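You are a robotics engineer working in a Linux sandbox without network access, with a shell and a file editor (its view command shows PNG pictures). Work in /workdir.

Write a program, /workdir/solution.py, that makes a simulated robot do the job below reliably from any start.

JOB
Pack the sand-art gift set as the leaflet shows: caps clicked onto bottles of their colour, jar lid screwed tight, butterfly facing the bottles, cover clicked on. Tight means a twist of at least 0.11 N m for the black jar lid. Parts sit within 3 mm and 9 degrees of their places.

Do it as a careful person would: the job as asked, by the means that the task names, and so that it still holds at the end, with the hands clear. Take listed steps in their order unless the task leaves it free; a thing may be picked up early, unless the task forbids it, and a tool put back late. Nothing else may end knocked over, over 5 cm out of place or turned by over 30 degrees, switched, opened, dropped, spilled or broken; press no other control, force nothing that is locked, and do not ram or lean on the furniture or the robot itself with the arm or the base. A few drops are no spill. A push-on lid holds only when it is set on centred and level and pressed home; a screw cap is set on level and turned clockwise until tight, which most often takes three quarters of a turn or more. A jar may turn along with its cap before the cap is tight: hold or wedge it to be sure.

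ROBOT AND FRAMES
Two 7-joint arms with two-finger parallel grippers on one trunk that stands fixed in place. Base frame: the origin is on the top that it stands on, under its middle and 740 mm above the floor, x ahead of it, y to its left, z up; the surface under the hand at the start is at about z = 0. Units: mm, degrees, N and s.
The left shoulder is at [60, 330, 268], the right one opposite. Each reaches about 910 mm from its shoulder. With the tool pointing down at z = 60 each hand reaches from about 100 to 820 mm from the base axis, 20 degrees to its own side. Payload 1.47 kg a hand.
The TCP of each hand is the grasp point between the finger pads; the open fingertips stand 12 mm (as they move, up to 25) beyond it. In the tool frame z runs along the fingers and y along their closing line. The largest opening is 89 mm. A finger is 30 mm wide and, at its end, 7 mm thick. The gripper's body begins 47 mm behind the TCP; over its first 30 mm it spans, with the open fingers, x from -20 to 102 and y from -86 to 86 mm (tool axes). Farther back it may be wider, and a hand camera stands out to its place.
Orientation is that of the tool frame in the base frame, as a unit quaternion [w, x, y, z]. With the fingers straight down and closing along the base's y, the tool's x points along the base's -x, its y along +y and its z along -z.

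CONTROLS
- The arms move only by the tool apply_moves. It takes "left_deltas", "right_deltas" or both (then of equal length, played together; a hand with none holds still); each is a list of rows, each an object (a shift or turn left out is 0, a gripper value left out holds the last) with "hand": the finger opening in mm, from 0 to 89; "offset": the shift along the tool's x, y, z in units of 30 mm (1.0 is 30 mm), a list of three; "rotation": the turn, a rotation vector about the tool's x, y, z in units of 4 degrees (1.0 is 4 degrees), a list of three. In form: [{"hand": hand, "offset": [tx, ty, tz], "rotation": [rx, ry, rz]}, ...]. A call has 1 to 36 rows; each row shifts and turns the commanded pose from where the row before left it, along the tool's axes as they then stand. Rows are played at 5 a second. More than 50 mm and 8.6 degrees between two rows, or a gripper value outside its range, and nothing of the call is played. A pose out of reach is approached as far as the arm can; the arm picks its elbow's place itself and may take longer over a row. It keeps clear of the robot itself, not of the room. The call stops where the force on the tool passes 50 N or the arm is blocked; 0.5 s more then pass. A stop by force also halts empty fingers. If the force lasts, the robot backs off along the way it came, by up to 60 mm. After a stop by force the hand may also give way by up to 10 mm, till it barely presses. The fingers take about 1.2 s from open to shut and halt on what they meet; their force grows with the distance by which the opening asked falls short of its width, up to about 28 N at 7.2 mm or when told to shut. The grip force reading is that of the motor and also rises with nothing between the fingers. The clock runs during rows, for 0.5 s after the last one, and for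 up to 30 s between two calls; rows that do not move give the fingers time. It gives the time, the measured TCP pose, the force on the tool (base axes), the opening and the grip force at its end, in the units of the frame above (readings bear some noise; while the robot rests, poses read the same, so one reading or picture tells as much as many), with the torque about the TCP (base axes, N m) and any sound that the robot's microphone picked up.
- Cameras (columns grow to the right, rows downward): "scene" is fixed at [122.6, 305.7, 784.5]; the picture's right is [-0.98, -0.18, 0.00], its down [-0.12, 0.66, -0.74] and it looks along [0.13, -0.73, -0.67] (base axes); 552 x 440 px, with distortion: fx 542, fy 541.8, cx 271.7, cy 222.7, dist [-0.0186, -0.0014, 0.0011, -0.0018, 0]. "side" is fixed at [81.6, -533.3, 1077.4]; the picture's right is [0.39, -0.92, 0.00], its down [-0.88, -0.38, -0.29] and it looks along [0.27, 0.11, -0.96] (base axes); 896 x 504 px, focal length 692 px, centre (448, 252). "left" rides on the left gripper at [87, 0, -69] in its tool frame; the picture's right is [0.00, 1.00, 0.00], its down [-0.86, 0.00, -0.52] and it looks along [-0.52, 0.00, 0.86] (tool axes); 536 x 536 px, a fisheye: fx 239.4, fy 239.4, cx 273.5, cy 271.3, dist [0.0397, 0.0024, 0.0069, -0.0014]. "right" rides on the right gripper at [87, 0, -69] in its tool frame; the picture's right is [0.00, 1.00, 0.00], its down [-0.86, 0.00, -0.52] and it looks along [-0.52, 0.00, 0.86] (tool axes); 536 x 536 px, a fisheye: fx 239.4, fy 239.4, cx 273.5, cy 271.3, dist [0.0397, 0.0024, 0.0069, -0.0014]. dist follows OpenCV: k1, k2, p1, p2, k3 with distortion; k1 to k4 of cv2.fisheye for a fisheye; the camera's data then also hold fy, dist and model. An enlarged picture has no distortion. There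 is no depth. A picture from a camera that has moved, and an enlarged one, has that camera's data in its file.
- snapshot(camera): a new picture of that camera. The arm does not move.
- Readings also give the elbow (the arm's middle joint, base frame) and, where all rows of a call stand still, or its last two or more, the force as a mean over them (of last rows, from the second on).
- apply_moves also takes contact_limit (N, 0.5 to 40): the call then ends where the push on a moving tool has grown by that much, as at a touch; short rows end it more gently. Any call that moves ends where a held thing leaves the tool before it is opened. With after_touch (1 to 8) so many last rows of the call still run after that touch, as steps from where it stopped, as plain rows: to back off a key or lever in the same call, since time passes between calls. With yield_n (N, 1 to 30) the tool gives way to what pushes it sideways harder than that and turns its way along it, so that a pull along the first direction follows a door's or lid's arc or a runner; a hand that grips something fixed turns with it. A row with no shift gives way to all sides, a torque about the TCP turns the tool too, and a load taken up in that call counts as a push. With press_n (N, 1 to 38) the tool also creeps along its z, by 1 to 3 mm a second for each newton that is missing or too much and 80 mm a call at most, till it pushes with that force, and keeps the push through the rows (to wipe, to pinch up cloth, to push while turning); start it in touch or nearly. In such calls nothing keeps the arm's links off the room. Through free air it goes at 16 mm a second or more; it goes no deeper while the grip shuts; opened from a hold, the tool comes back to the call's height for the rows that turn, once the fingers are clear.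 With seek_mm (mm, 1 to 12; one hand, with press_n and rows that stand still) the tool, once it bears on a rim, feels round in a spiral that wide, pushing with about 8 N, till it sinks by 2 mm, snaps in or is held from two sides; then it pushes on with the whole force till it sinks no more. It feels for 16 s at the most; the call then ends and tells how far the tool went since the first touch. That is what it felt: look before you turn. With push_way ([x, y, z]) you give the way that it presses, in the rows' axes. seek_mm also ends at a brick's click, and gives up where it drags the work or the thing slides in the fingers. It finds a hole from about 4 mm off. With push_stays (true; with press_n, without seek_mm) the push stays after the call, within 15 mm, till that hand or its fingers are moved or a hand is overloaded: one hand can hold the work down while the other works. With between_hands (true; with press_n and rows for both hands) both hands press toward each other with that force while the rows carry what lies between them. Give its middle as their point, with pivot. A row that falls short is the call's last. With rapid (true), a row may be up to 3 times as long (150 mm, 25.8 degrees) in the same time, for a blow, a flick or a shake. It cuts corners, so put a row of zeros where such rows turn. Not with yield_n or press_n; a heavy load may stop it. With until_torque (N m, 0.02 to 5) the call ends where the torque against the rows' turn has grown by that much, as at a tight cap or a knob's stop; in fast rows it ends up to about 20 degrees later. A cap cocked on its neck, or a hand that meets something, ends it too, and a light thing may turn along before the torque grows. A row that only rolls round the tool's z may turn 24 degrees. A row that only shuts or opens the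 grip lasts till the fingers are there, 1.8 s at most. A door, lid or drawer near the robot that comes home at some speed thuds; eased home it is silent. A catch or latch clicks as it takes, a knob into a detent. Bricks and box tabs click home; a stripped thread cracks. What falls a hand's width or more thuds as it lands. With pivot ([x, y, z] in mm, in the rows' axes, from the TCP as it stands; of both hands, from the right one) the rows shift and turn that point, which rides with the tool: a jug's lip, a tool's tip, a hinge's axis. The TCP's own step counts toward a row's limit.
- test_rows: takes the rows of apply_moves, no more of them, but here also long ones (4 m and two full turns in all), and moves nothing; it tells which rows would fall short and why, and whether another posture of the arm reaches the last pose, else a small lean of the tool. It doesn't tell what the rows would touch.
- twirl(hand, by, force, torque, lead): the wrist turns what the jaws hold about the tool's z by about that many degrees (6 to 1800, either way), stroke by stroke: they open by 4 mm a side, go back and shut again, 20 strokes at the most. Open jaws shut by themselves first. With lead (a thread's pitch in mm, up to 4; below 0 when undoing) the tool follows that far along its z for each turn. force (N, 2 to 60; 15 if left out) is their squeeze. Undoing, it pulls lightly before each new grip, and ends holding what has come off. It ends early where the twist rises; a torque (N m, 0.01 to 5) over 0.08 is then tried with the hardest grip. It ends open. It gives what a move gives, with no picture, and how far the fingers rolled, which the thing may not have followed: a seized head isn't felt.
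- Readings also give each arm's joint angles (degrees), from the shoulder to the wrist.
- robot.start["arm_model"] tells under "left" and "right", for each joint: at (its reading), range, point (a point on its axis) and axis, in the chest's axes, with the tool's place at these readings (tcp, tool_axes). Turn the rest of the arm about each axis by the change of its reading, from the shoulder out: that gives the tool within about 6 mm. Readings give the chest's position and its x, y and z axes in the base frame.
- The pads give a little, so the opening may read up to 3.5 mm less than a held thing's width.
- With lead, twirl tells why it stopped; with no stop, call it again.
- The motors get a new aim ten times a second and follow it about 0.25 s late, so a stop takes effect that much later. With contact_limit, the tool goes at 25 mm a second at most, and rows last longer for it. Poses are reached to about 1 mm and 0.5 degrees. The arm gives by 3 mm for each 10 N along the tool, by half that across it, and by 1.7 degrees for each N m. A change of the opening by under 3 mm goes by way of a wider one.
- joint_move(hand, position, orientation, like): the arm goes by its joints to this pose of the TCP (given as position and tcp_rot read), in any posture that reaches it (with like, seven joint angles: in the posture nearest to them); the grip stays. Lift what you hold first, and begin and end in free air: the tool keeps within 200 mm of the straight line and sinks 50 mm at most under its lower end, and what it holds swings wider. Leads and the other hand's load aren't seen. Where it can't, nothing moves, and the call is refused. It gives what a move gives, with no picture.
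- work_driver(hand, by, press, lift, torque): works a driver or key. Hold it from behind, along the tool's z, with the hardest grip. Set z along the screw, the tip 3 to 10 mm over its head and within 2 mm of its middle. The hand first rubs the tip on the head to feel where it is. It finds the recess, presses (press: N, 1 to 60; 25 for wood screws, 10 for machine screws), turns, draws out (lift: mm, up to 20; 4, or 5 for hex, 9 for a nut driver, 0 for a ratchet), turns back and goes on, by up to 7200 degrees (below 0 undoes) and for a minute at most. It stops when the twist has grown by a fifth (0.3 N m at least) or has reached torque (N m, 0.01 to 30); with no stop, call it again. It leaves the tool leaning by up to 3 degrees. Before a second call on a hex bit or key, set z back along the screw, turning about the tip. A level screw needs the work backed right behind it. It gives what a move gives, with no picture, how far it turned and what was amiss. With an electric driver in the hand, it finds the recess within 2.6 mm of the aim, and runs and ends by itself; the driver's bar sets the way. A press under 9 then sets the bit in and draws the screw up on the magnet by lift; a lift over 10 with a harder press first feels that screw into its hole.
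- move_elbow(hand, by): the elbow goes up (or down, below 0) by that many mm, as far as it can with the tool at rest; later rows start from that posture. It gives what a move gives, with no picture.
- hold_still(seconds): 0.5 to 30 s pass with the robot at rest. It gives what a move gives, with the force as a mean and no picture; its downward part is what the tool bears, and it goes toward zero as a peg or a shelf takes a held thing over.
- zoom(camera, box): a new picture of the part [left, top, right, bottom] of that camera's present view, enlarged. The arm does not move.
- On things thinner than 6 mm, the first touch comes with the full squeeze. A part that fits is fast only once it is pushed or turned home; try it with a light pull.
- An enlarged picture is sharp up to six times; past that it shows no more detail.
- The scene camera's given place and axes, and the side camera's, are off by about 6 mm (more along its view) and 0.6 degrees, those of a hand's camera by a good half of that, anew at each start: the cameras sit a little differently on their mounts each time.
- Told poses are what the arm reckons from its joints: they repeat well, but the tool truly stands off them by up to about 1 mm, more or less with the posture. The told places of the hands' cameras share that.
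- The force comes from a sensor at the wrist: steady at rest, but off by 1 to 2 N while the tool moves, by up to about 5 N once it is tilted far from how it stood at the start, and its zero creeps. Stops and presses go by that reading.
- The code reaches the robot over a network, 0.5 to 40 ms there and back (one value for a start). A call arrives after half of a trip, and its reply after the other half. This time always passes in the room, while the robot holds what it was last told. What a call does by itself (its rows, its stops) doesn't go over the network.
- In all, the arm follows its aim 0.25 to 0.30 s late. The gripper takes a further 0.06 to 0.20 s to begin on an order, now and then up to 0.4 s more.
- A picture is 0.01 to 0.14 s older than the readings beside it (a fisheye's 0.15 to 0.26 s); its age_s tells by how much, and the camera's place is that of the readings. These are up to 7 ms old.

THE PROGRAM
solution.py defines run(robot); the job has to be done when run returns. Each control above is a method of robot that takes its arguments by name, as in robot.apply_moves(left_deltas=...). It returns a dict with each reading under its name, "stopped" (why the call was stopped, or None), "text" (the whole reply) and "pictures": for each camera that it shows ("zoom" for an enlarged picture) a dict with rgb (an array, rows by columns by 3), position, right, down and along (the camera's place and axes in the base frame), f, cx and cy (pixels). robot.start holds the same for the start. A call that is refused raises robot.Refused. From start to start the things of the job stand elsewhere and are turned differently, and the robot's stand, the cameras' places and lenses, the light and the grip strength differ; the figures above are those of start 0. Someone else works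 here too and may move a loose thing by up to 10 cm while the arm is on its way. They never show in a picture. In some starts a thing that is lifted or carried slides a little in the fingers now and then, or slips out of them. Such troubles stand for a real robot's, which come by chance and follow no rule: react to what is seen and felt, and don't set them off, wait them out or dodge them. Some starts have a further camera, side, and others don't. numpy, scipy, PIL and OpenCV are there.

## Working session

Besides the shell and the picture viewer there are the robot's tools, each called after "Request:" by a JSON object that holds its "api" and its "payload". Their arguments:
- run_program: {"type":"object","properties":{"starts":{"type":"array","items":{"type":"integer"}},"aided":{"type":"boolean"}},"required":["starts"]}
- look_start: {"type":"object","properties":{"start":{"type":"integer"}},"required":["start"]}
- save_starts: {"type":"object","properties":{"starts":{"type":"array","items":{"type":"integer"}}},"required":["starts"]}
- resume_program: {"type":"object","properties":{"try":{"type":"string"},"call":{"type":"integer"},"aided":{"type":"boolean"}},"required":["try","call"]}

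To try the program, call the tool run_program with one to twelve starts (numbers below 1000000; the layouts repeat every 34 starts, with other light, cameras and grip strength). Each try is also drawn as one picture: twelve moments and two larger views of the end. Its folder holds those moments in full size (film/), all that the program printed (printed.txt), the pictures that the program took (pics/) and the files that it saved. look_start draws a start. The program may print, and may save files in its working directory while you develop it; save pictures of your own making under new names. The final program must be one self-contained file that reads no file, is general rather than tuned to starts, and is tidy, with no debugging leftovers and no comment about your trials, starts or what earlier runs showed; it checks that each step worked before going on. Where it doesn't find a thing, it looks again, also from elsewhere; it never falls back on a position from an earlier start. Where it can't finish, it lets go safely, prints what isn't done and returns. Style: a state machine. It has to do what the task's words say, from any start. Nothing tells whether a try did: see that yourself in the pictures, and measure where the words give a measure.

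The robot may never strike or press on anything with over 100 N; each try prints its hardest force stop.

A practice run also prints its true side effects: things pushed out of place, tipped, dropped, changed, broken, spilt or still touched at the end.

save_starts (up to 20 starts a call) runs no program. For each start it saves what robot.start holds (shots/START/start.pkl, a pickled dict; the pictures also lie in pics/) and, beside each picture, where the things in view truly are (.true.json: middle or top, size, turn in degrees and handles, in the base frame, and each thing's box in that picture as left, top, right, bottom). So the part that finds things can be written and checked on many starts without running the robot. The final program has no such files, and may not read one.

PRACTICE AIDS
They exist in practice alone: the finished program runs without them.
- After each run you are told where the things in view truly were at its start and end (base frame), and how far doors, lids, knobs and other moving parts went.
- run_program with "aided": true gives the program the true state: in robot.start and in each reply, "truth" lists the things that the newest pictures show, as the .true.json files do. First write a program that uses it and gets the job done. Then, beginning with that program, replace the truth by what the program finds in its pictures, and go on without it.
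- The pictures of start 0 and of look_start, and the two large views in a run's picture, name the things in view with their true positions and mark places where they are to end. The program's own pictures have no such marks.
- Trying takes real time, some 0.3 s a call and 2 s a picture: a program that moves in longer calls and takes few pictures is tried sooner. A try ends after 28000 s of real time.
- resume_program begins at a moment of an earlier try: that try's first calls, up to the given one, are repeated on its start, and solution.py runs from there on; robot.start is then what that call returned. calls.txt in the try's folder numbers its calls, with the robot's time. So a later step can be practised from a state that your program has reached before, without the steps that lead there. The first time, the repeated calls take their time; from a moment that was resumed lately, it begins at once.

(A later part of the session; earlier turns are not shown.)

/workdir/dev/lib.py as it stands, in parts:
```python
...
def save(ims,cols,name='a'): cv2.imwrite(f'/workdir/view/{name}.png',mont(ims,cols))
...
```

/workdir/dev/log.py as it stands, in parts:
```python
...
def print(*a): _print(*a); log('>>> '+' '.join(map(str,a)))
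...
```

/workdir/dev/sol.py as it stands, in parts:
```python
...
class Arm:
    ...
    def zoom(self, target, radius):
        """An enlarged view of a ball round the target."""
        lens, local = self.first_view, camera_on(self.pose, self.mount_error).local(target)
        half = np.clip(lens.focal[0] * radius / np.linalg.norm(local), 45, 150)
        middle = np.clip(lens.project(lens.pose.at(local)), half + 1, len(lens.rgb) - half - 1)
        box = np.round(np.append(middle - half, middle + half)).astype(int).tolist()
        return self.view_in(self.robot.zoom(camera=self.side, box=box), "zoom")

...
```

```bash
cd /workdir; ls runs/043_start1002 runs/043_start1002/film; sed -n 1,140p solution.py
```

```text
runs/043_start1002:
calls.txt
film
film.png
pics
printed.txt
solution.py

runs/043_start1002/film:
00_0s.png
01_34s.png
02_86s.png
03_126s.png
04_179s.png
05_249s.png
06_342s.png
07_471s.png
08_647s.png
09_764s.png
10_894s.png
11_1016s.png
"""Packs the sand-art gift set in the leaflet's order."""
from collections import namedtuple
from enum import Enum
from functools import cached_property, lru_cache
from itertools import product

import cv2
import numpy as np
from scipy import ndimage
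from scipy.optimize import milp
from scipy.sparse.csgraph import dijkstra
from scipy.spatial.transform import Rotation

# ---------------------------------------------------------------- geometry

X, Y, UP = np.eye(3)
DOWN = np.diag([-1.0, 1.0, -1.0])


def unit(v):
    v = np.asarray(v, float)
    return v / np.maximum(np.linalg.norm(v, axis=-1, keepdims=True), 1e-12)


def spin(axis, degrees):
    """Rotation matrices about coordinate axis 0, 1 or 2, for one angle or an array of them."""
    a = np.radians(np.asarray(degrees, float))
    i, j = (axis + 1) % 3, (axis + 2) % 3
    m = np.zeros(a.shape + (3, 3))
    m[..., axis, axis] = 1
    m[..., i, i] = m[..., j, j] = np.cos(a)
    m[..., j, i] = np.sin(a)
    m[..., i, j] = -np.sin(a)
    return m


def turn(vector):
    """The rotation matrix of a rotation vector in degrees."""
    return Rotation.from_rotvec(vector, degrees=True).as_matrix()


def turn_of(matrix):
    return Rotation.from_matrix(matrix).as_rotvec(degrees=True)


def angle_between(a, b):
    return np.degrees(np.arccos(np.clip(np.sum(unit(a) * unit(b), -1), -1, 1)))


def shortest_turn(a, b):
    """The smallest rotation that takes direction a to direction b."""
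    return turn(unit(np.cross(a, b)) * angle_between(a, b))


def heading(degrees):
    return spin(2, degrees)[..., 0]


def tool_axes(yaw, pitch=0.0):
    """Fingers down, turned by yaw; a positive pitch raises the camera's side."""
    return spin(2, yaw) @ DOWN @ spin(1, pitch)


class Pose:
    """A place and an orientation."""

    def __init__(self, p, R=np.eye(3)):
        self.p, self.R = np.array(p, float), np.array(R, float)

    def __matmul__(self, other):
        return Pose(self.at(other.p), self.R @ other.R)

    def __add__(self, shift):
        return Pose(self.p + shift, self.R)

    def at(self, points):
        return self.p + np.asarray(points, float) @ self.R.T

    def local(self, points):
        return (np.asarray(points, float) - self.p) @ self.R

    def inverse(self):
        return Pose(-self.p @ self.R, self.R.T)

    @property
    def axis(self):
        return self.R[:, 2]

    @property
    def tilt(self):
        return float(angle_between(self.axis, UP))


class Solid:
    """An obstacle: a box, or a cylinder about its z axis."""

    def __init__(self, pose, low, high, is_round=False):
        low, high = np.array(low, float), np.array(high, float)
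        self.pose = Pose(pose.at((low + high) / 2), pose.R)
        self.half, self.is_round = (high - low) / 2, is_round
        self.extent = np.abs(pose.R) @ self.half

    @classmethod
    def cylinder(cls, pose, radius, z0, z1):
        return cls(pose, (-radius, -radius, z0), (radius, radius, z1), True)

    def distance(self, points):
        q = np.abs(self.pose.local(points))
        if self.is_round:
            d = np.stack([np.hypot(q[..., 0], q[..., 1]), q[..., 2]], -1) - self.half[1:]
        else:
            d = q - self.half
        return np.sqrt(np.sum(np.maximum(d, 0) ** 2, -1)) + np.minimum(d.max(-1), 0)

    def hides(self, eye, points):
        """For which points the line of sight from the eye passes through the solid."""
        start = self.pose.local(eye)
        way = self.pose.local(points) - start + 1e-9
        ends = np.stack([(-self.half - start) / way, (self.half - start) / way])
        enter, leave = ends.min(0).max(-1), ends.max(0).min(-1)
        if self.is_round:
            a, b = np.sum(way[..., :2] ** 2, -1), way[..., :2] @ start[:2]
            root = np.sqrt(np.maximum(b * b - a * (start[:2] @ start[:2] - self.half[0] ** 2), 0))
            enter, leave = np.maximum(enter, (-b - root) / a), np.minimum(leave, (-b + root) / a)
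        return (enter < leave) & (leave > 0) & (enter < 0.995)


class Ball:
    """A round obstacle."""

    def __init__(self, centre, radius):
        self.pose, self.radius, self.extent = Pose(centre), radius, np.full(3, radius)

    def distance(self, points):
        return np.linalg.norm(points - self.pose.p, axis=-1) - self.radius


def clearance(centres, radii, solids, enough=45.0):
    """The least gap between each set of balls (the last but one axis) and the solids, up to enough."""
    gap = np.full(centres.shape[:-2], enough)
```

```bash
cd /workdir; python3 - <<'E'
import glob
from PIL import Image
ims=[]
for s in range(1000,1012):
    f=sorted(glob.glob(f'runs/043_start{s}/film/*.png'))
    print(s,f[-1],Image.open(f[-1]).size, Image.open(f'runs/043_start{s}/film.png').size)
E
```

```text
1000 runs/043_start1000/film/11_1152s.png (640, 400) (1280, 1000)
1001 runs/043_start1001/film/11_1120s.png (640, 400) (1280, 1000)
1002 runs/043_start1002/film/11_1016s.png (640, 400) (1280, 1000)
1003 runs/043_start1003/film/11_1300s.png (640, 400) (1280, 1000)
1004 runs/043_start1004/film/11_1473s.png (640, 400) (1280, 1000)
1005 runs/043_start1005/film/11_1068s.png (640, 400) (1280, 1000)
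1006 runs/043_start1006/film/11_936s.png (640, 400) (1280, 1000)
1007 runs/043_start1007/film/11_916s.png (640, 400) (1280, 1000)
1008 runs/043_start1008/film/11_1081s.png (640, 400) (1280, 1000)
1009 runs/043_start1009/film/11_946s.png (640, 400) (1280, 1000)
1010 runs/043_start1010/film/11_1027s.png (640, 400) (1280, 1000)
1011 runs/043_start1011/film/11_937s.png (640, 400) (1280, 1000)
```

View /workdir/runs/043_start1002/film.png

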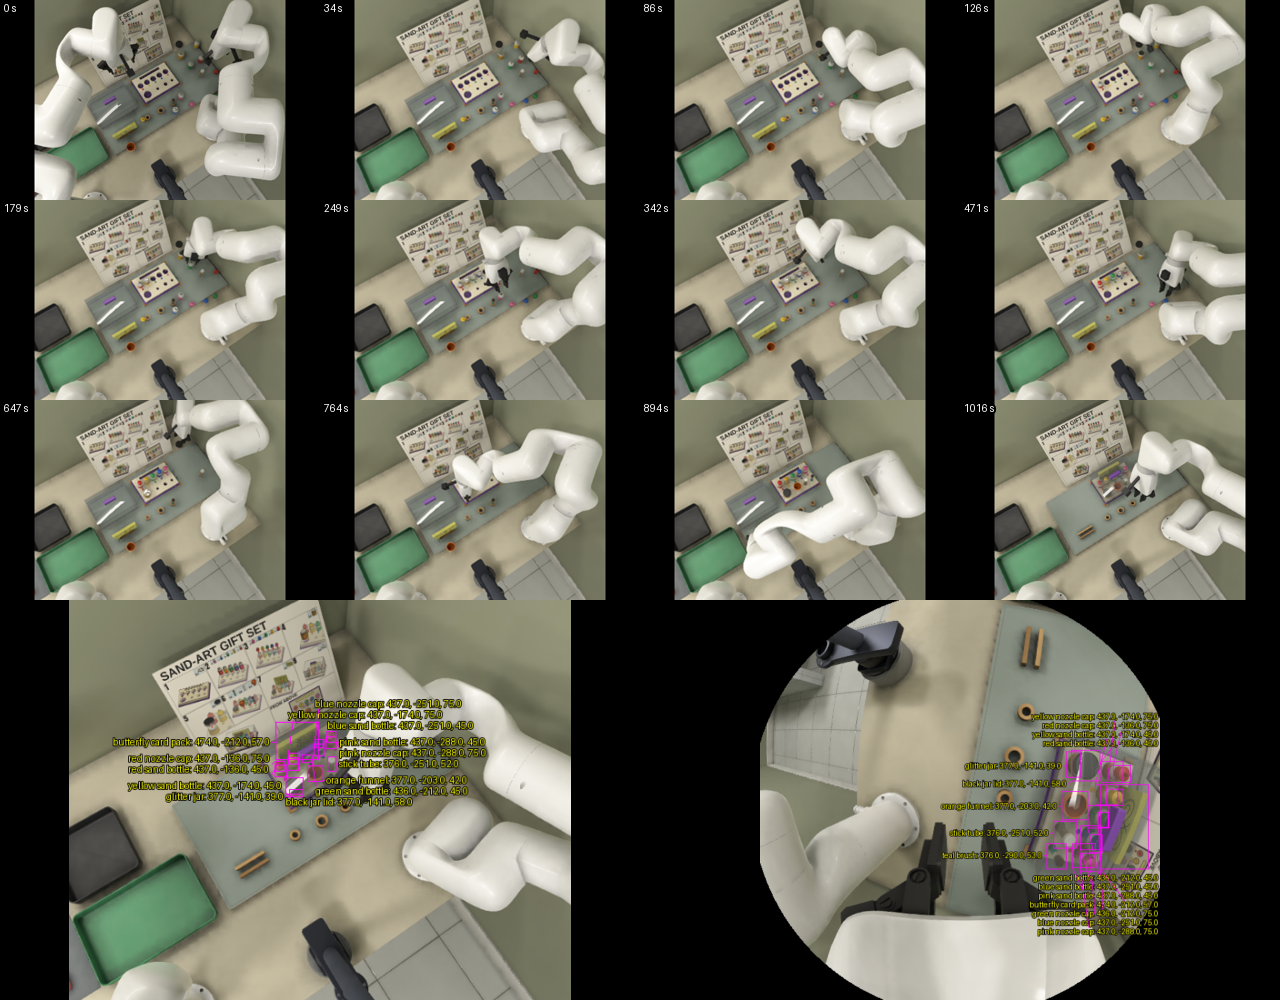

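```bash
cd /workdir; for s in 1002 1003 1004; do ls runs/043_start$s/pics | grep png | tail -4; tail -5 runs/043_start$s/printed.txt; done; sed -n 1500,2100p solution.py
```

```text
825_zoom.png
838_zoom.png
842_zoom.png
853_zoom.png
The gift set is packed.
988_right.png
991_right.png
994_right.png
997_zoom.png
CARRY, red bottle: the arm was stopped on its way (stopped (right hand): the held thing left the tool; the commanded pose is now the measured one)
APPROACH, yellow bottle: no longer there
TAKE, cover: it slipped out of the fingers
TAKE, cover: it slipped out of the fingers
The gift set is packed.
982_zoom.png
983_right.png
995_zoom.png
998_zoom.png
INSERT, yellow cap: it does not go in
INSERT, pink cap: it does not go in
The card has slid in the fingers.
The cover has slid in the fingers.
The gift set is packed.
    def rescue(self, part):
        """A move that pinches a part to get it out of a tight corner."""
        tilt = min(part.shape.rests, key=lambda rest: abs(rest - part.pose.tilt))
        swept = [solid for depth in (0, 6, 12) for solid in part.shape.solids(part.pose + -depth * UP)]
        return best_move(part.shape.pinches, self.source(part, 8.0, swept), self.stage(part, tilt, 30))

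    def moves(self, part):
        """Moves with less and less room for the fingers, till one is fair; also a pinch where the hold is poor."""
        for spare in SPARE_OPENINGS:
            move = self.best_from(self.source(part, spare), part)
            yield move
            if move and move.cost < FAIR_COST:
                break
        if isinstance(part.shape, Turned) and (move is None or move.hold.cost >= POOR_HOLD):
            yield self.rescue(part)

    def plan(self, part):
        """The best move for the part. Where there is no fair one, the arm may come closer to itself."""
        offers = []
        for margin in SELF_MARGINS:
            self.arm.self_margin = margin
            offers += [(move.cost - 15 * margin - 6 * (move.take.opening - move.hold.width), margin, move)
                       for move in self.moves(part) if move]
            if any(move.cost < FAIR_COST or margin < SELF_MARGINS[0] for _, _, move in offers):
                break
        _, self.arm.self_margin, move = min(offers, key=lambda offer: offer[0], default=(0, SELF_MARGINS[0], None))
        return move

    def doubtful(self, part, move):
        """A part whose place is known only roughly, and which the move passes narrowly or which may bar it."""
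        for other in self.parts:
            if other is not part and other.pose and not other.exact:
                if move is None:
                    if other.solids[-1].distance(part.middle) < 80:
                        return other
                    continue
                tools = [station.tool + lift * UP for station in (move.take, move.put) for lift in (0, 20, 40)]
                if Space(self.arm, other.solids, move.take.opening).hand_gap(tools).min() < 11:
                    return other
        return None

    def plan_put(self, part, hold, may_seat):
        """The rest of a move for a part that is in the hand already."""
        if may_seat and part.shape.can_seat(hold):
            station = self.home(part).best_station(hold)
            if station:
                return Move(hold, None, station, station.cost, True)
        for rise, tilt in product((0, 6, 12), (*part.shape.rests, angle_between(hold.pose.axis, -UP))):
            station = self.stage(part, tilt, 30, rise).best_station(hold)
            if station:
                return Move(hold, None, station, station.cost, False)
        raise Trouble(f"no way to put the {part.name} down")

    def viewpoint(self, target, eyes, costs):
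        """The best posture in which the arm's camera looks at the target from one of the eyes."""
        space, rolls = self.space(), np.arange(0, 360, 20)
        tools = [tool_for_view(eye, target, roll) for eye in eyes for roll in rolls]
        costs = np.repeat(costs, len(rolls)) + 0.5 * angle_between([tool.axis for tool in tools], -UP)
        gaps = space.hand_gap(tools)
        costs = np.where(gaps > TRAVEL_MARGIN + 4, costs + np.maximum(35 - gaps, 0), np.inf)
        best, least = None, np.inf
        for i in np.argsort(costs):
            if costs[i] + 12 >= least:
                break
            posture, cost = space.best_posture(tools[i], self.arm.q)
            if cost + costs[i] < least:
                best, least = posture, cost + costs[i]
        if best is None:
            raise Trouble("no place to look from")
        return best

    def look_from(self, target, eyes, costs):
        for _ in range(3):
            try:
                self.go_to(self.viewpoint(target, eyes, costs))
                return self.arm.rest()
            except NoWay:
                self.arm.shunned.append(self.arm.goal)
        raise Trouble("no way to a place to look from")

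    def close_views(self, part, count):
        """Enlarged views of the part from sides that differ."""
        shape, middle = part.shape, part.middle
        bearings, slopes = np.array(list(product(range(0, 360, 30), (20, 32, 44)))).T
        eyes = middle + (150 + shape.size) * (spin(2, bearings) @ spin(1, slopes))[..., 2]
        points, solids = part.pose.at(shape.skin.points[::5]), self.obstacles(part)
        costs = np.array([-200 * in_sight(eye, points, solids).mean() for eye in eyes]) - 1.5 * slopes
        views = []
        for _ in range(count):
            self.look_from(middle, eyes, costs)
            views.append(self.arm.zoom(middle, shape.size + 24))
            costs += 3 * np.maximum(55 - angle_between(eyes - middle, views[-1].pose.p - middle), 0)
        return views


def tool_for_view(eye, target, roll):
    """The tool's pose in which the camera sees the target from the eye, a little above the fingers."""
    along = unit(target - eye)
    down = unit(heading(roll) - along * (heading(roll) @ along))
    return Pose(eye, np.column_stack([np.cross(down, along), down, along]) @ spin(0, -15)) @ CAMERA_MOUNT.inverse()


# ---------------------------------------------------------------- keeping track of the parts

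LOOKOUTS = np.array([  # the camera's place and what it looks at, in the tray's frame
    [(-40, 0, 330), (0, 0, 0)], [(-60, 210, 330), (-20, 240, 0)], [(-190, 280, 310), (-240, 290, 0)],
    [(-170, 50, 310), (-230, 40, 0)], [(-200, -200, 310), (-290, -220, 0)],
    [(-40, -210, 310), (-30, -220, 0)], [(110, -255, 300), (170, -270, 0)]], float)
TRAY_LOOKOUTS = np.array([*([80 * heading(bearing) + 230 * UP, TRAY_TOP * UP] for bearing in (250, 180, 110)),
                          *LOOKOUTS[[0, 1, 3, 5]]])
LEVELS = (0, MAT_TOP, WELL_FLOOR, TRAY_TOP)
Fit = namedtuple("Fit", "pose edges paint")


class Scout:
    """Finds the parts with the working arm's camera."""

    def __init__(self, world):
        self.world, self.arm, self.white, self.surveys = world, world.arm, None, 0

    def go_to_lookout(self, eye, target):
        shifts = np.array(list(product((0, 40), (0, 40), (0, 30))))
        tray = self.world.room.tray
        self.world.look_from(tray.at(target), tray.at(eye + shifts), np.linalg.norm(shifts, axis=1))

    def tray_views(self, lookouts):
        views = []
        for eye, target in lookouts:
            self.go_to_lookout(eye, target)
            views.append(self.arm.zoom(self.world.room.tray.at(TRAY_TOP * UP), 115))
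        return views

    def evidence(self, views):
        return [Evidence(view, self.white) for view in views]

    def finder(self, part, evidence):
        others = [(other.paint, solid) for other in self.world.parts
                  if other is not part and (other is not part.host or other.paint == part.paint or not other.packed)
                  for solid in (other.solids[:1] if other.shape is COVER else other.solids)]
        return Finder(part, evidence, self.world.room.painted + others, self.world.room)

    def screens(self, part):
        """What may hide the part's edges."""
        others = [solid for other in self.world.parts if other is not part for solid in other.solids]
        return self.world.room.furniture + [self.world.room.mat] + others

    def survey(self):
        """Looks over the whole work place, each time from other places, and finds the loose parts anew."""
        room, loose = self.world.room, [part for part in self.world.parts if not part.packed]
        shift, views = 45 * heading(100 * self.surveys) * (self.surveys > 0), []
        self.surveys += 1
        for eye, target in LOOKOUTS:
            self.go_to_lookout(eye + shift, target)
            views.append(self.arm.snapshot())
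            self.world.unknown = [room.work_area]
        for part in loose:
            part.move_to(None)
        self.white = white_point(views, room)
        evidence, grid = self.evidence(views), room.tray.at(level_grid((-400, -335), (280, 400), 0, 5))
        for kind in (Slab, Turned):
            offers = [(part, match) for part in loose if isinstance(part.shape, kind)
                      for match in self.offers(part, evidence, grid)]
            for part, match in share_out(offers).items() if offers else ():
                part.move_to(match.pose)
        self.world.unknown = []

    def offers(self, part, evidence, grid):
        """Where the part may be. A place counts for little once a close look has not found it there."""
        finder = self.finder(part, evidence)
        matches = finder.search(grid, 10, 2)
        if part.may_seat:
            matches.append(finder.match(self.world.seat(part)))
        for match in matches:
            if match.share > 0.05:
                yield match._replace(score=match.score * 0.1 ** part.misses_at(match.pose))

    def inspect(self, part):
        """Pins the part's pose down from close by. Tells whether it is there; a second look asks for less."""
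        views = self.world.close_views(part, 2)
        pose, edges, paint = self.best_fit(part, views)
        slack = 0.15 if part.misses_at(part.pose) else 0
        if min(edges, paint) < 0.35 - slack or edges + paint < 1 - 2 * slack:
            part.not_at.append(part.middle)
            return False
        at_rest = settled(part.shape, pose, self.world.room.tray.p[2])
        if at_rest:
            pose = fit_pose(views, part.shape, at_rest, ON_LEVEL, self.screens(part), 2.2)[0]
        part.move_to(pose, exact=True)
        return True

    def best_fit(self, part, views):
        """The pose near the part's last one that edges and paint bear out best, and how well each does."""
        shape, screens, finder = part.shape, self.screens(part), self.finder(part, self.evidence(views))
        hard = self.world.room.grounds + [solid for other in self.world.parts
                                          if other.packed and other is not part.host for solid in other.solids]

        def fit(guess, reach):
            pose, edges = fit_pose(views, shape, guess, ANY_WAY, screens, reach)
            sunk = -clearance(pose.at(shape.skin.points), 0, hard)
            return Fit(pose, edges - 0.08 * max(sunk - 2, 0), finder.match(pose).share)

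        def best_of(guesses):
            return max((fit(guess, reach) for guess in guesses for reach in (5, 2.2)), key=lambda f: f.edges + f.paint)

        matches = finder.search(part.middle * [1, 1, 0] + level_grid((-24, -24), (24, 24), 0, 4), 1, 4)
        matches += [finder.improve(match.pose.at(shape.middle), match.pose.R @ spin(0, 180), False)
                    for match in matches[:1] if 45 < match.pose.tilt < 135]
        seats = [self.world.seat(part)] if part.may_seat and self.world.off_seat(part)[0] < 25 else []
        best = best_of([part.pose, *seats, *(match.pose for match in matches)])
        for lean in (25, 14):
            if best.edges < 0.68 and isinstance(shape, Turned):
                jolts = [np.append(rise * UP, lean * heading(a)) for rise in (-7, 0, 7) for a in range(0, 360, 45)]
                best = best_of([best.pose, *(nudged(shape, best.pose, jolt) for jolt in jolts)])
        return best

    def refit(self, part, spread):
        """The part's pose as it shows from where the hand stands; None if it is not there."""
        self.arm.rest()
        view = self.arm.zoom(part.middle, part.shape.size + 18)
        pose, edges = fit_pose([view], part.shape, part.pose, spread, self.screens(part), 3.5)
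        paint = self.finder(part, self.evidence([view])).match(pose).share
        return None if paint < 0 and edges + paint / 2 < 0.4 else pose if edges > 0.35 else part.pose

    def gone(self, parts, views):
        """Those of the parts that the views show not to be where they were."""
        evidence = self.evidence(views)
        shares = [self.finder(part, evidence).improve(part.middle, part.pose.R, part.pose.tilt < 1).share
                  for part in parts]
        return [part for part, share in zip(parts, shares) if share < -0.25]

    def in_hand(self, part, hold, view):
        """The hold as the view shows it, for the part may have slid or swung. None if it is not there."""
        down = unit(-UP @ view.tool.R * [1, 0, 1])
        pads, finder = Pose((0, 0, fingertip(hold.width) - 7)), self.finder(part, self.evidence([view]))

        def slid(x):
            shift = x[0] * down + x[1] * np.cross(Y, down) + x[2] * Y
            return (pads + shift) @ Pose((0, 0, 0), spin(1, x[3]) @ spin(0, x[4])) @ pads.inverse() @ hold.pose

        def fit(slide, swing, spread, reach):
            guess = np.array([slide, 0, 0, swing, 0])
            x, edges = fit_edges([view], part.shape, lambda x, _: view.tool @ slid(guess + x), spread, reach)
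            pose = slid(guess + x)
            return Fit(pose, edges - 0.22 * np.tanh(abs(swing + x[3]) / 22), finder.match(view.tool @ pose).share)

        unmoved = fit(0, 0, [0.4, 0.4, 0.2, 0.4, 0.3], 1.8)
        swings = (0, -14, 14, -35, 35, -60, 60) if isinstance(part.shape, Turned) else (0,)
        best = max((fit(slide, swing, [3, 0.4 + abs(swing) / 15, 0.2, 3 + abs(swing) / 8, 0.3], 4)
                    for slide, swing in product((0, 6, 12), swings)), key=lambda f: f.edges + 0.3 * f.paint)
        if best.edges < 0.45 and best.paint < -0.4:
            return None
        return hold._replace(pose=best.pose) if best.edges > unmoved.edges + 0.15 else hold

    def seat_shift(self, part, hold, view):
        """How far the part's seat shows off its reckoned place, as the arm stands."""
        screens = self.screens(part.host or part) + part.shape.solids(view.tool @ hold.pose)
        screens = [solid for solid in screens if solid is not self.world.room.insert]
        shape, pose = (part.host.shape, part.host.pose) if part.host else (TrayTop(), self.world.room.tray)
        x, share = fit_edges([view], shape, lambda x, _: pose + (*x, 0), [1, 1], 2.5, solids=screens)
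        return np.append(x, 0) * (share > 0.2)


def settled(shape, pose, ground):
    """The pose at rest on something level, if it is nearly that."""
    tilt = min(shape.rests, key=lambda rest: abs(rest - pose.tilt))
    axis = spin(2, np.degrees(np.arctan2(pose.axis[1], pose.axis[0]))) @ spin(1, tilt) @ UP
< truncated lines 290-296 >
...----------------------------------------------------------- the job

State = Enum("State", "FIND_TRAY CALIBRATE SURVEY CHOOSE AUDIT INSPECT PLAN APPROACH TAKE CARRY SET_DOWN INSERT "
                      "CLICK RELEASE SCREW CHECK RECOVER FINISH DONE")
PARKED = np.array([-45, -10, 0, 110, 0, 80, -135.0])
MOST_TRIES, MOST_TROUBLES = 10, 8
ENTRY_DEPTH = {CAP: 9, LID: 8}  # how far a part goes down over its host; the others go into the tray
LOOSE_HEIGHT = {CAP: 3, LID: 4, COVER: 3}  # how far it stands above its seat till it is fastened
IN_ITS_HOLE = 5  # a part this near its seat and down at its height is centred by the hole itself
NUDGES = np.array(list(product((0, 1, -1), (0, 1.5, -1.5), [0])))  # where the card is tried round its slot
CLICK_FORCES = {CAP: (14, 19), COVER: (14, 22, 30, 38)}
TIGHTENING_TWISTS = (0.21, 0.19, 0.19, 0.17, 0.16, 0.15, 0.14)
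FROM_ABOVE = Hold(Pose((0, 0, fingertip(40.4) + 1.5), DOWN).inverse(), 40.4, 0)


class Job:
    """The state machine. Each state is a method that does one step, checks it and names the next state."""

    def __init__(self, robot):
        self.robot, self.arm, self.idle_arm = robot, Arm(robot, "right"), Arm(robot, "left")
        self.parts, self.world, self.scout = gift_set(), None, None
        self.part = self.move = self.hold = None
        self.state, self.troubles, self.audited = State.FIND_TRAY, 0, False

    def run(self):
        while self.state is not State.DONE:
            try:
                self.state = getattr(self, self.state.name.lower())()
            except (Trouble, self.robot.Refused) as trouble:
                print(f"{self.state.name}, {self.part.name if self.part else 'start'}: {trouble}")
                self.troubles += 1
                self.state = (State.DONE if self.state is State.FINISH else
                              State.RECOVER if self.troubles < MOST_TROUBLES else State.FINISH)
        left = [part.name for part in self.parts if not part.packed]
        print("Not done: " + ", ".join(left) if left else "The gift set is packed.")

    # ---- getting to know the place

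    def find_tray(self):
        views = [self.arm.first_view, self.idle_arm.first_view]
        for shift in (-120, -120, 360, None):
            score, tray = max(map(spot_tray, views), key=lambda pair: pair[0])
            if score > 0.45:
                self.world = World(Room(tray), self.parts, self.arm, self.idle_arm)
                self.scout = Scout(self.world)
                return State.CALIBRATE
            if shift:
                self.idle_arm.line(self.idle_arm.aim + shift * Y, contact_limit=8)
                self.idle_arm.rest()
                views = [self.idle_arm.snapshot()]
        print("The tray is nowhere to be seen.")
        return State.DONE

    def calibrate(self):
        """Parks the idle arm, and measures the tray's place and how the camera sits on the working hand."""
        World(self.world.room, self.parts, self.idle_arm, self.arm).go_to(PARKED)
        self.arm.grip(0)
        views = self.scout.tray_views(TRAY_LOOKOUTS)
        mount_error, tray, share = calibrate(views, spot_tray(views[1])[1])
        if share < 0.4:
            raise Trouble("the tray's holes do not show clearly")
        self.arm.mount_error, self.world.room = mount_error, Room(tray)
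        return State.SURVEY

    def survey(self):
        self.arm.grip(0)
        for _ in range(3):
            self.scout.survey()
            if all(part.pose for part in self.parts):
                break
        return State.CHOOSE

    def choose(self):
        part = next((part for part in self.parts if not part.packed), None)
        if part is not self.part:
            self.part, self.troubles, self.arm.shunned = part, 0, []
        if part is None or part.tries >= MOST_TRIES:
            return State.FINISH
        if part.pose is None:
            raise Trouble("not found")
        return State.AUDIT if part.shape is COVER and not self.audited else State.INSPECT

    def audit(self):
        """Makes sure that everything is still in its place before the cover goes on."""
        views = self.scout.tray_views(TRAY_LOOKOUTS[:3])
        for part in self.scout.gone([part for part in self.parts if part.packed], views):
            part.packed = False
        self.audited = True
        return State.CHOOSE

    # ---- taking a part

    def inspect(self):
        part = self.part
        part.tries += 1
        if not self.scout.inspect(part):
            raise Trouble("not where it was seen")
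        sideways, above, turned = self.world.off_seat(part)
        if part.fastened and part.shape in CLICK_FORCES and sideways < 8 and above < 8:
            return self.packed()
        if sideways < IN_ITS_HOLE and turned < 7 and above < LOOSE_HEIGHT.get(part.shape, 0) + 2.5:
            if part.shape not in LOOSE_HEIGHT or part.fastened and above < 1.5:
                return self.packed()
            if part.shape is LID:
                return State.SCREW
        return State.PLAN

    def plan(self):
        """Chooses a move, and looks closely at the parts that the hand will pass narrowly."""
        for _ in self.parts:
            self.move = self.world.plan(self.part)
            doubtful = self.world.doubtful(self.part, self.move)
            if doubtful is None:
                break
            if not self.scout.inspect(doubtful):
                raise Trouble(f"the {doubtful.name} is not where it was seen")
        if self.move is None:
            raise Trouble("no way to take it")
        return State.APPROACH

    def approach(self):
        """Goes to just above the part, and makes sure that it and its neighbours have not been moved."""
        part, take = self.part, self.move.take
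        self.arm.grip(take.opening)
        self.world.go_to(take.posture)
        pose = self.scout.refit(part, SLIGHTLY)
        if pose is None:
            raise Trouble("no longer there")
        near = [other for other in self.parts if other.pose and other is not part and not other.packed
                and np.linalg.norm(other.middle - part.middle) < 220]
        for other in self.scout.gone(near, [self.arm.snapshot()]) if near and self.troubles < 3 else ():
            raise Trouble(f"the {other.name} is no longer there")
        self.move = self.move._replace(take=take._replace(tool=pose @ part.pose.inverse() @ take.tool))
        part.move_to(pose, exact=True)
        return State.TAKE

    def take(self):
        take = self.move.take
        self.grasp(take.tool, self.move.hold)
        self.hold = self.move.hold
        self.arm.line(take.tool + take.lift * UP, 12)
        self.check_hold()
        return State.CARRY

    def grasp(self, tool, hold):
        self.arm.place(tool + 36 * UP)
        if self.arm.lower(tool, 7, step=5) > 2.5:
            raise Trouble("the fingers met something on their way down")
        self.arm.grip(0)
        self.arm.rest()
        if not -4 < self.arm.width - hold.width < 3 or self.arm.width < 2:
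            self.arm.grip(hold.width + SPARE_OPENINGS[1])
            raise Trouble("the fingers did not close on it")

    def is_held(self):
        return self.hold is not None and self.arm.width > max(self.hold.width - 5, 2)

    def check_hold(self):
        self.arm.rest()
        if not self.is_held():
            raise Trouble("it slipped out of the fingers")

    # ---- putting it down

    def look_at_hold(self):
        """Measures how the part sits in the fingers, in a view that also shows what is below it."""
        self.check_hold()
        middle = (self.arm.pose @ self.hold.pose).at(self.part.shape.middle)
        view = self.arm.zoom(middle - 10 * UP, self.part.shape.size + 28)
        hold = self.scout.in_hand(self.part, self.hold, view)
        if hold is None and self.move.seats:
            raise Trouble("it does not show between the fingers")
        self.hold = hold or self.hold
        return view

    def put_pose(self):
        return self.move.put.part @ self.hold.pose.inverse()

    def carry(self):
        self.world.go_to(self.move.put.posture, self.part, self.hold)
        self.look_at_hold()
        change = self.move.put.tool.inverse() @ self.put_pose()
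        if np.linalg.norm(change.p) > 5 or np.linalg.norm(turn_of(change.R)) > 5:
            print(f"The {self.part.name} has slid in the fingers.")
            self.move = self.world.plan_put(self.part, self.hold, self.move.seats)
            return State.CARRY
        return State.INSERT if self.move.seats else State.SET_DOWN

    def set_down(self):
        """Lowers the part till it touches. The first time that this comes early, another place is tried."""
        part, tool = self.part, self.put_pose()
        self.arm.place(tool + 36 * UP)
        if self.arm.lower(tool + -5 * UP, 3, step=2) > 17 and not self.world.unknown:
            self.world.unknown.append(Solid.cylinder(Pose(self.move.put.part.p * [1, 1, 0]), 15, 0, 25))
            raise Trouble("something is in the way")
        pose = self.move.put.part
        if pose.tilt <= part.shape.lean + 1:
            pose = Pose(np.append(pose.p[:2], self.world.room.floor(pose.p)), shortest_turn(pose.axis, UP) @ pose.R)
        part.move_to(pose)
        part.staged = True
        return State.RELEASE

    def insert(self):
        """Lines the part up just above its seat and lowers it in; feels for the way in if it bears on the rim."""
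        part, arm = self.part, self.arm
        depth = ENTRY_DEPTH.get(part.shape, TRAY_TOP - WELL_FLOOR)
        allowed = LOOSE_HEIGHT.get(part.shape, 1) + 2.5
        hover, on_rim = (depth + 7) * UP, max(allowed, depth - 7)
        arm.place(self.put_pose() + hover)
        view = self.look_at_hold()
        tool = self.put_pose() + self.scout.seat_shift(part, self.hold, view)
        for nudge in NUDGES[:None if part.shape is CARD else 1] @ self.world.room.tray.R.T:
            arm.place(tool + nudge + hover)
            arm.tare()
            short = arm.lower(tool + nudge + -4 * UP, 6, step=2.5) - 4
            if short < on_rim:
                break
        if short > allowed and not arm.heard_click():
            arm.press(-10 * UP, seek_mm=4)
            short = arm.pose.p[2] - tool.p[2]
            arm.ease()
        self.check_hold()
        if short > on_rim and not arm.heard_click():
            raise Trouble("it does not go in")
        part.move_to(self.move.put.part + LOOSE_HEIGHT[LID] * (part.shape is LID) * UP, exact=True)
        return State.CLICK if part.shape in CLICK_FORCES else State.RELEASE

    def click(self):
        """Presses a cap or the cover home, harder till it is heard to click."""
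        for force in CLICK_FORCES[self.part.shape]:
            self.arm.press(-force * UP)
            self.part.fastened = self.arm.heard_click()
            if self.part.fastened:
                break
        self.arm.ease()
        return State.RELEASE

    def release(self):
        self.let_go(self.move.put)
        if not self.move.seats:
            return State.CHOOSE
        return State.SCREW if self.part.shape is LID else State.CHECK

    def let_go(self, station):
        self.arm.grip(station.opening)
        self.hold = None
        if self.arm.width < station.opening - 3:
            self.arm.rest()
        if not self.arm.line(self.arm.aim + station.lift * UP, 15):
            raise Trouble("the hand does not come free")

    def screw(self):
        """Turns the lid on in strokes. The hand presses the jar down, and for the last ones wedges it in its well."""
        lid, arm = self.part, self.arm
        station = self.world.home(lid).best_station(FROM_ABOVE)
        if station is None:
            raise Trouble("no room to turn it")
        arm.grip(station.opening)
        self.world.go_to(station.posture)
        pose = self.scout.refit(lid, SLIGHTLY)
        if pose is None:
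            raise Trouble("it is not on the jar")
        arm.tare()
        grip = Pose(pose.p, spin(2, arm.q[6] + 75) @ station.part.R) @ FROM_ABOVE.pose.inverse()
        self.grasp(grip, FROM_ABOVE)
        lowest = self.world.seat(lid).p[2] - pose.p[2]
        for strokes in range(6):
            if self.stroke(grip + max(-1.2 * strokes, lowest) * UP, -10 * UP, 0.07, 10):
                break
        across = grip.R @ heading(110)
        wedge = 15 * (across * np.sign(across @ (self.world.room.tray.p - grip.p)) - UP)
        lid.fastened = any(self.stroke(grip + lowest * UP, wedge, twist, 4) for twist in TIGHTENING_TWISTS)
        lid.move_to(self.world.seat(lid), exact=True)
        self.let_go(station)
        return State.CHECK

    def stroke(self, grip, push, twist, speed):
        """Takes the lid anew and turns it. Tells whether the twist was reached, with the fingers still on it."""
        arm = self.arm
        if np.linalg.norm(turn_of(grip.R.T @ arm.pose.R)) + np.linalg.norm(grip.p - arm.pose.p) > 2:
            arm.grip(FROM_ABOVE.width + SPARE_OPENINGS[0])
            arm.aim = arm.pose
            arm.line(grip)
            arm.grip(0)
        arm.press(push, [{}] * 6 + [{"rotation": [0, 0, speed / 4]}] * 15, until_torque=twist)
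        reached = "torque" in str(arm.stopped) and arm.pose.p[2] > grip.p[2] - 13
        arm.ease()
        return reached

    def check(self):
        """Looks whether the part sits at its seat. In doubt, it is inspected from all sides."""
        part = self.part
        pose = self.scout.refit(part, IN_SEAT)
        if pose is None or pose is part.pose or part.shape in LOOSE_HEIGHT and not part.fastened:
            return State.INSPECT
        part.move_to(pose, exact=True)
        sideways, above, turned = self.world.off_seat(part)
        return self.packed() if sideways < IN_ITS_HOLE and abs(above) < 1.5 and turned < 6 else State.INSPECT

    def packed(self):
        part = self.part
        part.move_to(self.world.seat(part), exact=True)
        part.packed = True
        return State.CHOOSE

    # ---- when something goes wrong, and the end

    def recover(self):
        """Backs away upward. What is still in the hand is put down, and then everything is looked at again."""
        self.arm.shunned.append(self.arm.goal)
        self.arm.line(self.arm.aim + (self.arm.perch.p - self.arm.aim.p) * UP, 8, contact_limit=10)
        if self.is_held():
            self.move = self.world.plan_put(self.part, self.hold, False)
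            return State.CARRY
        self.hold = None
        return State.SURVEY if self.arm.mount_error.any() else State.CALIBRATE

    def finish(self):
        """Lets go of whatever is in the hand, low down, and takes the hand clear."""
        if self.is_held():
            self.arm.lower(self.arm.aim + -self.arm.aim.p[2] * UP, 4)
            self.arm.grip(self.hold.width + SPARE_OPENINGS[0])
            self.arm.line(self.arm.aim + 60 * UP)
        self.scout.go_to_lookout(*LOOKOUTS[3])
        return State.DONE


def run(robot):
    Job(robot).run()
```

```bash
cd /workdir; python3 - <<'E'
import glob,os,re
from PIL import Image, ImageDraw
S=[1001,1002,1003,1004,1005,1006,1007,1008,1009,1011]
W=400
sheet=Image.new('RGB',(4*W,3*W))
for i,s in enumerate(S):
    f=sorted(glob.glob(f'runs/043_start{s}/pics/*zoom.png'),key=lambda p:int(os.path.basename(p).split('_')[0]))
    im=Image.open(f[-1]).convert('RGB'); print(s,f[-1],im.size)
    im.thumbnail((W,W)); d=ImageDraw.Draw(im); d.text((4,4),str(s),fill='yellow')
    sheet.paste(im,((i%4)*W,(i//4)*W))
sheet.save('view/ends.png')
E
```

```text
1001 runs/043_start1001/pics/924_zoom.png (536, 536)
1002 runs/043_start1002/pics/853_zoom.png (536, 536)
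1003 runs/043_start1003/pics/1033_zoom.png (536, 536)
1004 runs/043_start1004/pics/1070_zoom.png (536, 536)
1005 runs/043_start1005/pics/891_zoom.png (536, 536)
1006 runs/043_start1006/pics/795_zoom.png (536, 536)
1007 runs/043_start1007/pics/785_zoom.png (536, 536)
1008 runs/043_start1008/pics/899_zoom.png (536, 536)
1009 runs/043_start1009/pics/790_zoom.png (536, 536)
1011 runs/043_start1011/pics/802_zoom.png (536, 536)
```

View /workdir/view/ends.png

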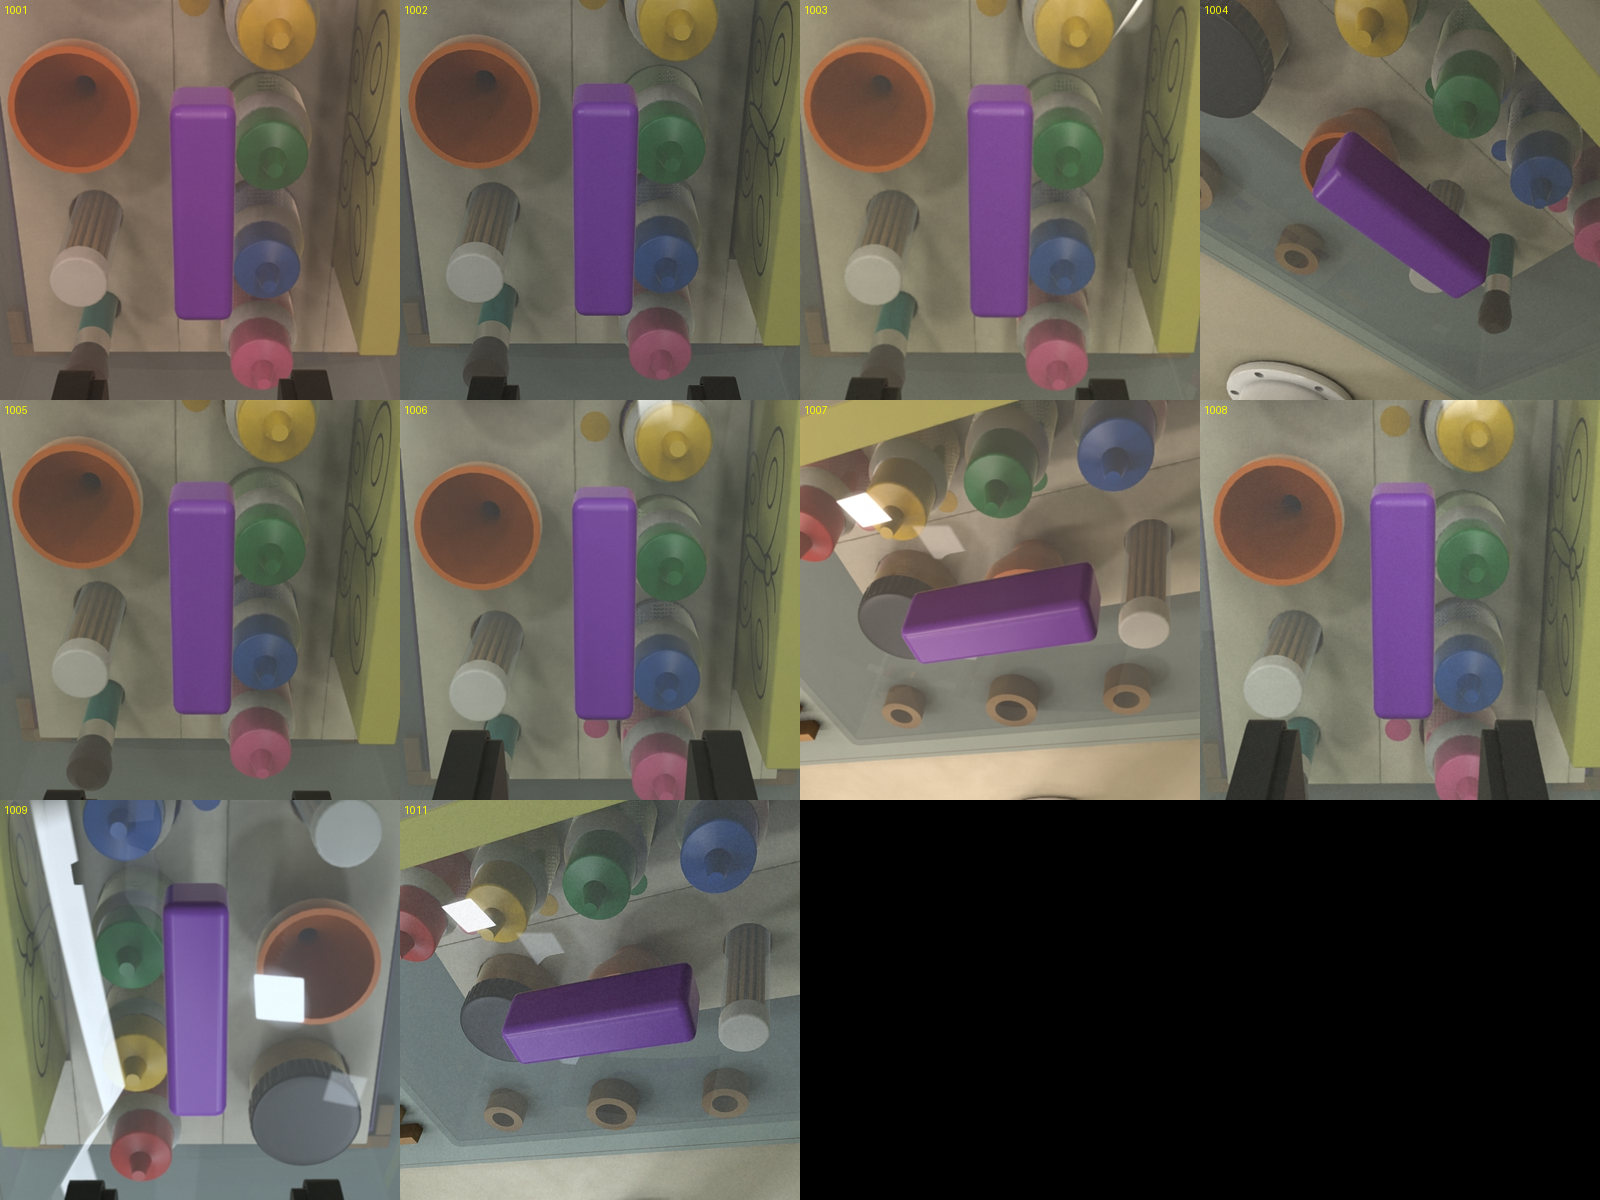

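```bash
cd /workdir; head -c 1500 runs/043_start1004/calls.txt; echo; grep -n -i "torque" runs/043_start1004/calls.txt | cut -c1-260 | head -20; for s in 1004 1007 1011; do ls runs/043_start$s/pics | grep png | sort -n | tail -14 | tr '\n' ' '; echo; done
```

```text
1 1.7 s joint_move
2 4.1 s joint_move
3 5.6 s joint_move
4 7.5 s apply_moves
5 8.9 s joint_move
6 10.2 s joint_move
7 11.2 s hold_still
8 11.3 s zoom
9 14.8 s joint_move
10 18.3 s joint_move
11 19.3 s hold_still
12 19.4 s zoom
13 20.7 s joint_move
14 22.0 s joint_move
15 23.0 s hold_still
16 23.1 s zoom
17 24.9 s joint_move
18 25.9 s hold_still
19 25.9 s zoom
20 27.2 s joint_move
21 28.2 s hold_still
22 28.3 s zoom
23 29.9 s joint_move
24 30.9 s hold_still
25 31.0 s zoom
26 33.6 s joint_move
27 34.6 s hold_still
28 34.7 s zoom
29 35.8 s apply_moves
30 37.8 s joint_move
31 38.8 s hold_still
32 38.9 s snapshot
33 40.9 s joint_move
34 42.0 s hold_still
35 42.0 s snapshot
36 46.3 s joint_move
37 47.4 s hold_still
38 47.4 s snapshot
39 49.5 s joint_move
40 50.6 s hold_still
41 50.6 s snapshot
42 52.0 s joint_move
43 53.0 s hold_still
44 53.0 s snapshot
45 54.7 s joint_move
46 55.7 s hold_still
47 55.7 s snapshot
48 57.4 s joint_move
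49 58.4 s hold_still
50 58.4 s snapshot
51 77.2 s joint_move
52 78.2 s hold_still
53 78.2 s zoom
54 81.0 s joint_move
55 82.0 s hold_still
56 82.0 s zoom
57 93.5 s apply_moves
58 94.8 s joint_move
59 95.8 s hold_still
60 95.9 s zoom
61 96.1 s snapshot
62 97.8 s apply_moves
63 98.5 s apply_moves
64 100.7 s apply_moves
65 101.9 s apply_moves
66 102.9 s hold_still
67 104.5 s apply_moves
68 105.5 s hold_still
69 107.1 s joint_move
70 108.7 s joint_move
71 109.7 s hold_still
72 109.8 s zoom
73 111.9 s apply_moves
74 112.7 s apply_moves
75 113.7 s hold_still
1002_zoom.png 1011_zoom.png 1015_zoom.png 1020_zoom.png 1023_zoom.png 1026_zoom.png 1029_zoom.png 1033_zoom.png 1046_zoom.png 1049_zoom.png 1053_zoom.png 1064_zoom.png 1067_zoom.png 1070_zoom.png 
717_zoom.png 721_zoom.png 730_zoom.png 733_zoom.png 736_zoom.png 741_zoom.png 744_zoom.png 747_zoom.png 752_zoom.png 764_zoom.png 768_zoom.png 779_zoom.png 782_zoom.png 785_zoom.png 
733_zoom.png 737_zoom.png 746_zoom.png 749_zoom.png 752_zoom.png 758_zoom.png 761_zoom.png 764_zoom.png 768_zoom.png 780_zoom.png 784_zoom.png 796_zoom.png 799_zoom.png 802_zoom.png 
```

```bash
cd /workdir; python3 - <<'E'
from PIL import Image, ImageDraw
rows={1004:[1020,1023,1026,1067],1007:[730,733,736,782],1011:[746,749,752,799]}
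W=400
sheet=Image.new('RGB',(4*W,3*W))
for r,(s,ns) in enumerate(rows.items()):
    for c,n in enumerate(ns):
        im=Image.open(f'runs/043_start{s}/pics/{n}_zoom.png').convert('RGB')
        im.thumbnail((W,W)); d=ImageDraw.Draw(im); d.text((4,4),f'{s} {n}',fill='yellow')
        sheet.paste(im,(c*W,r*W))
sheet.save('view/ends.png')
E
```

```text
(no output)
```

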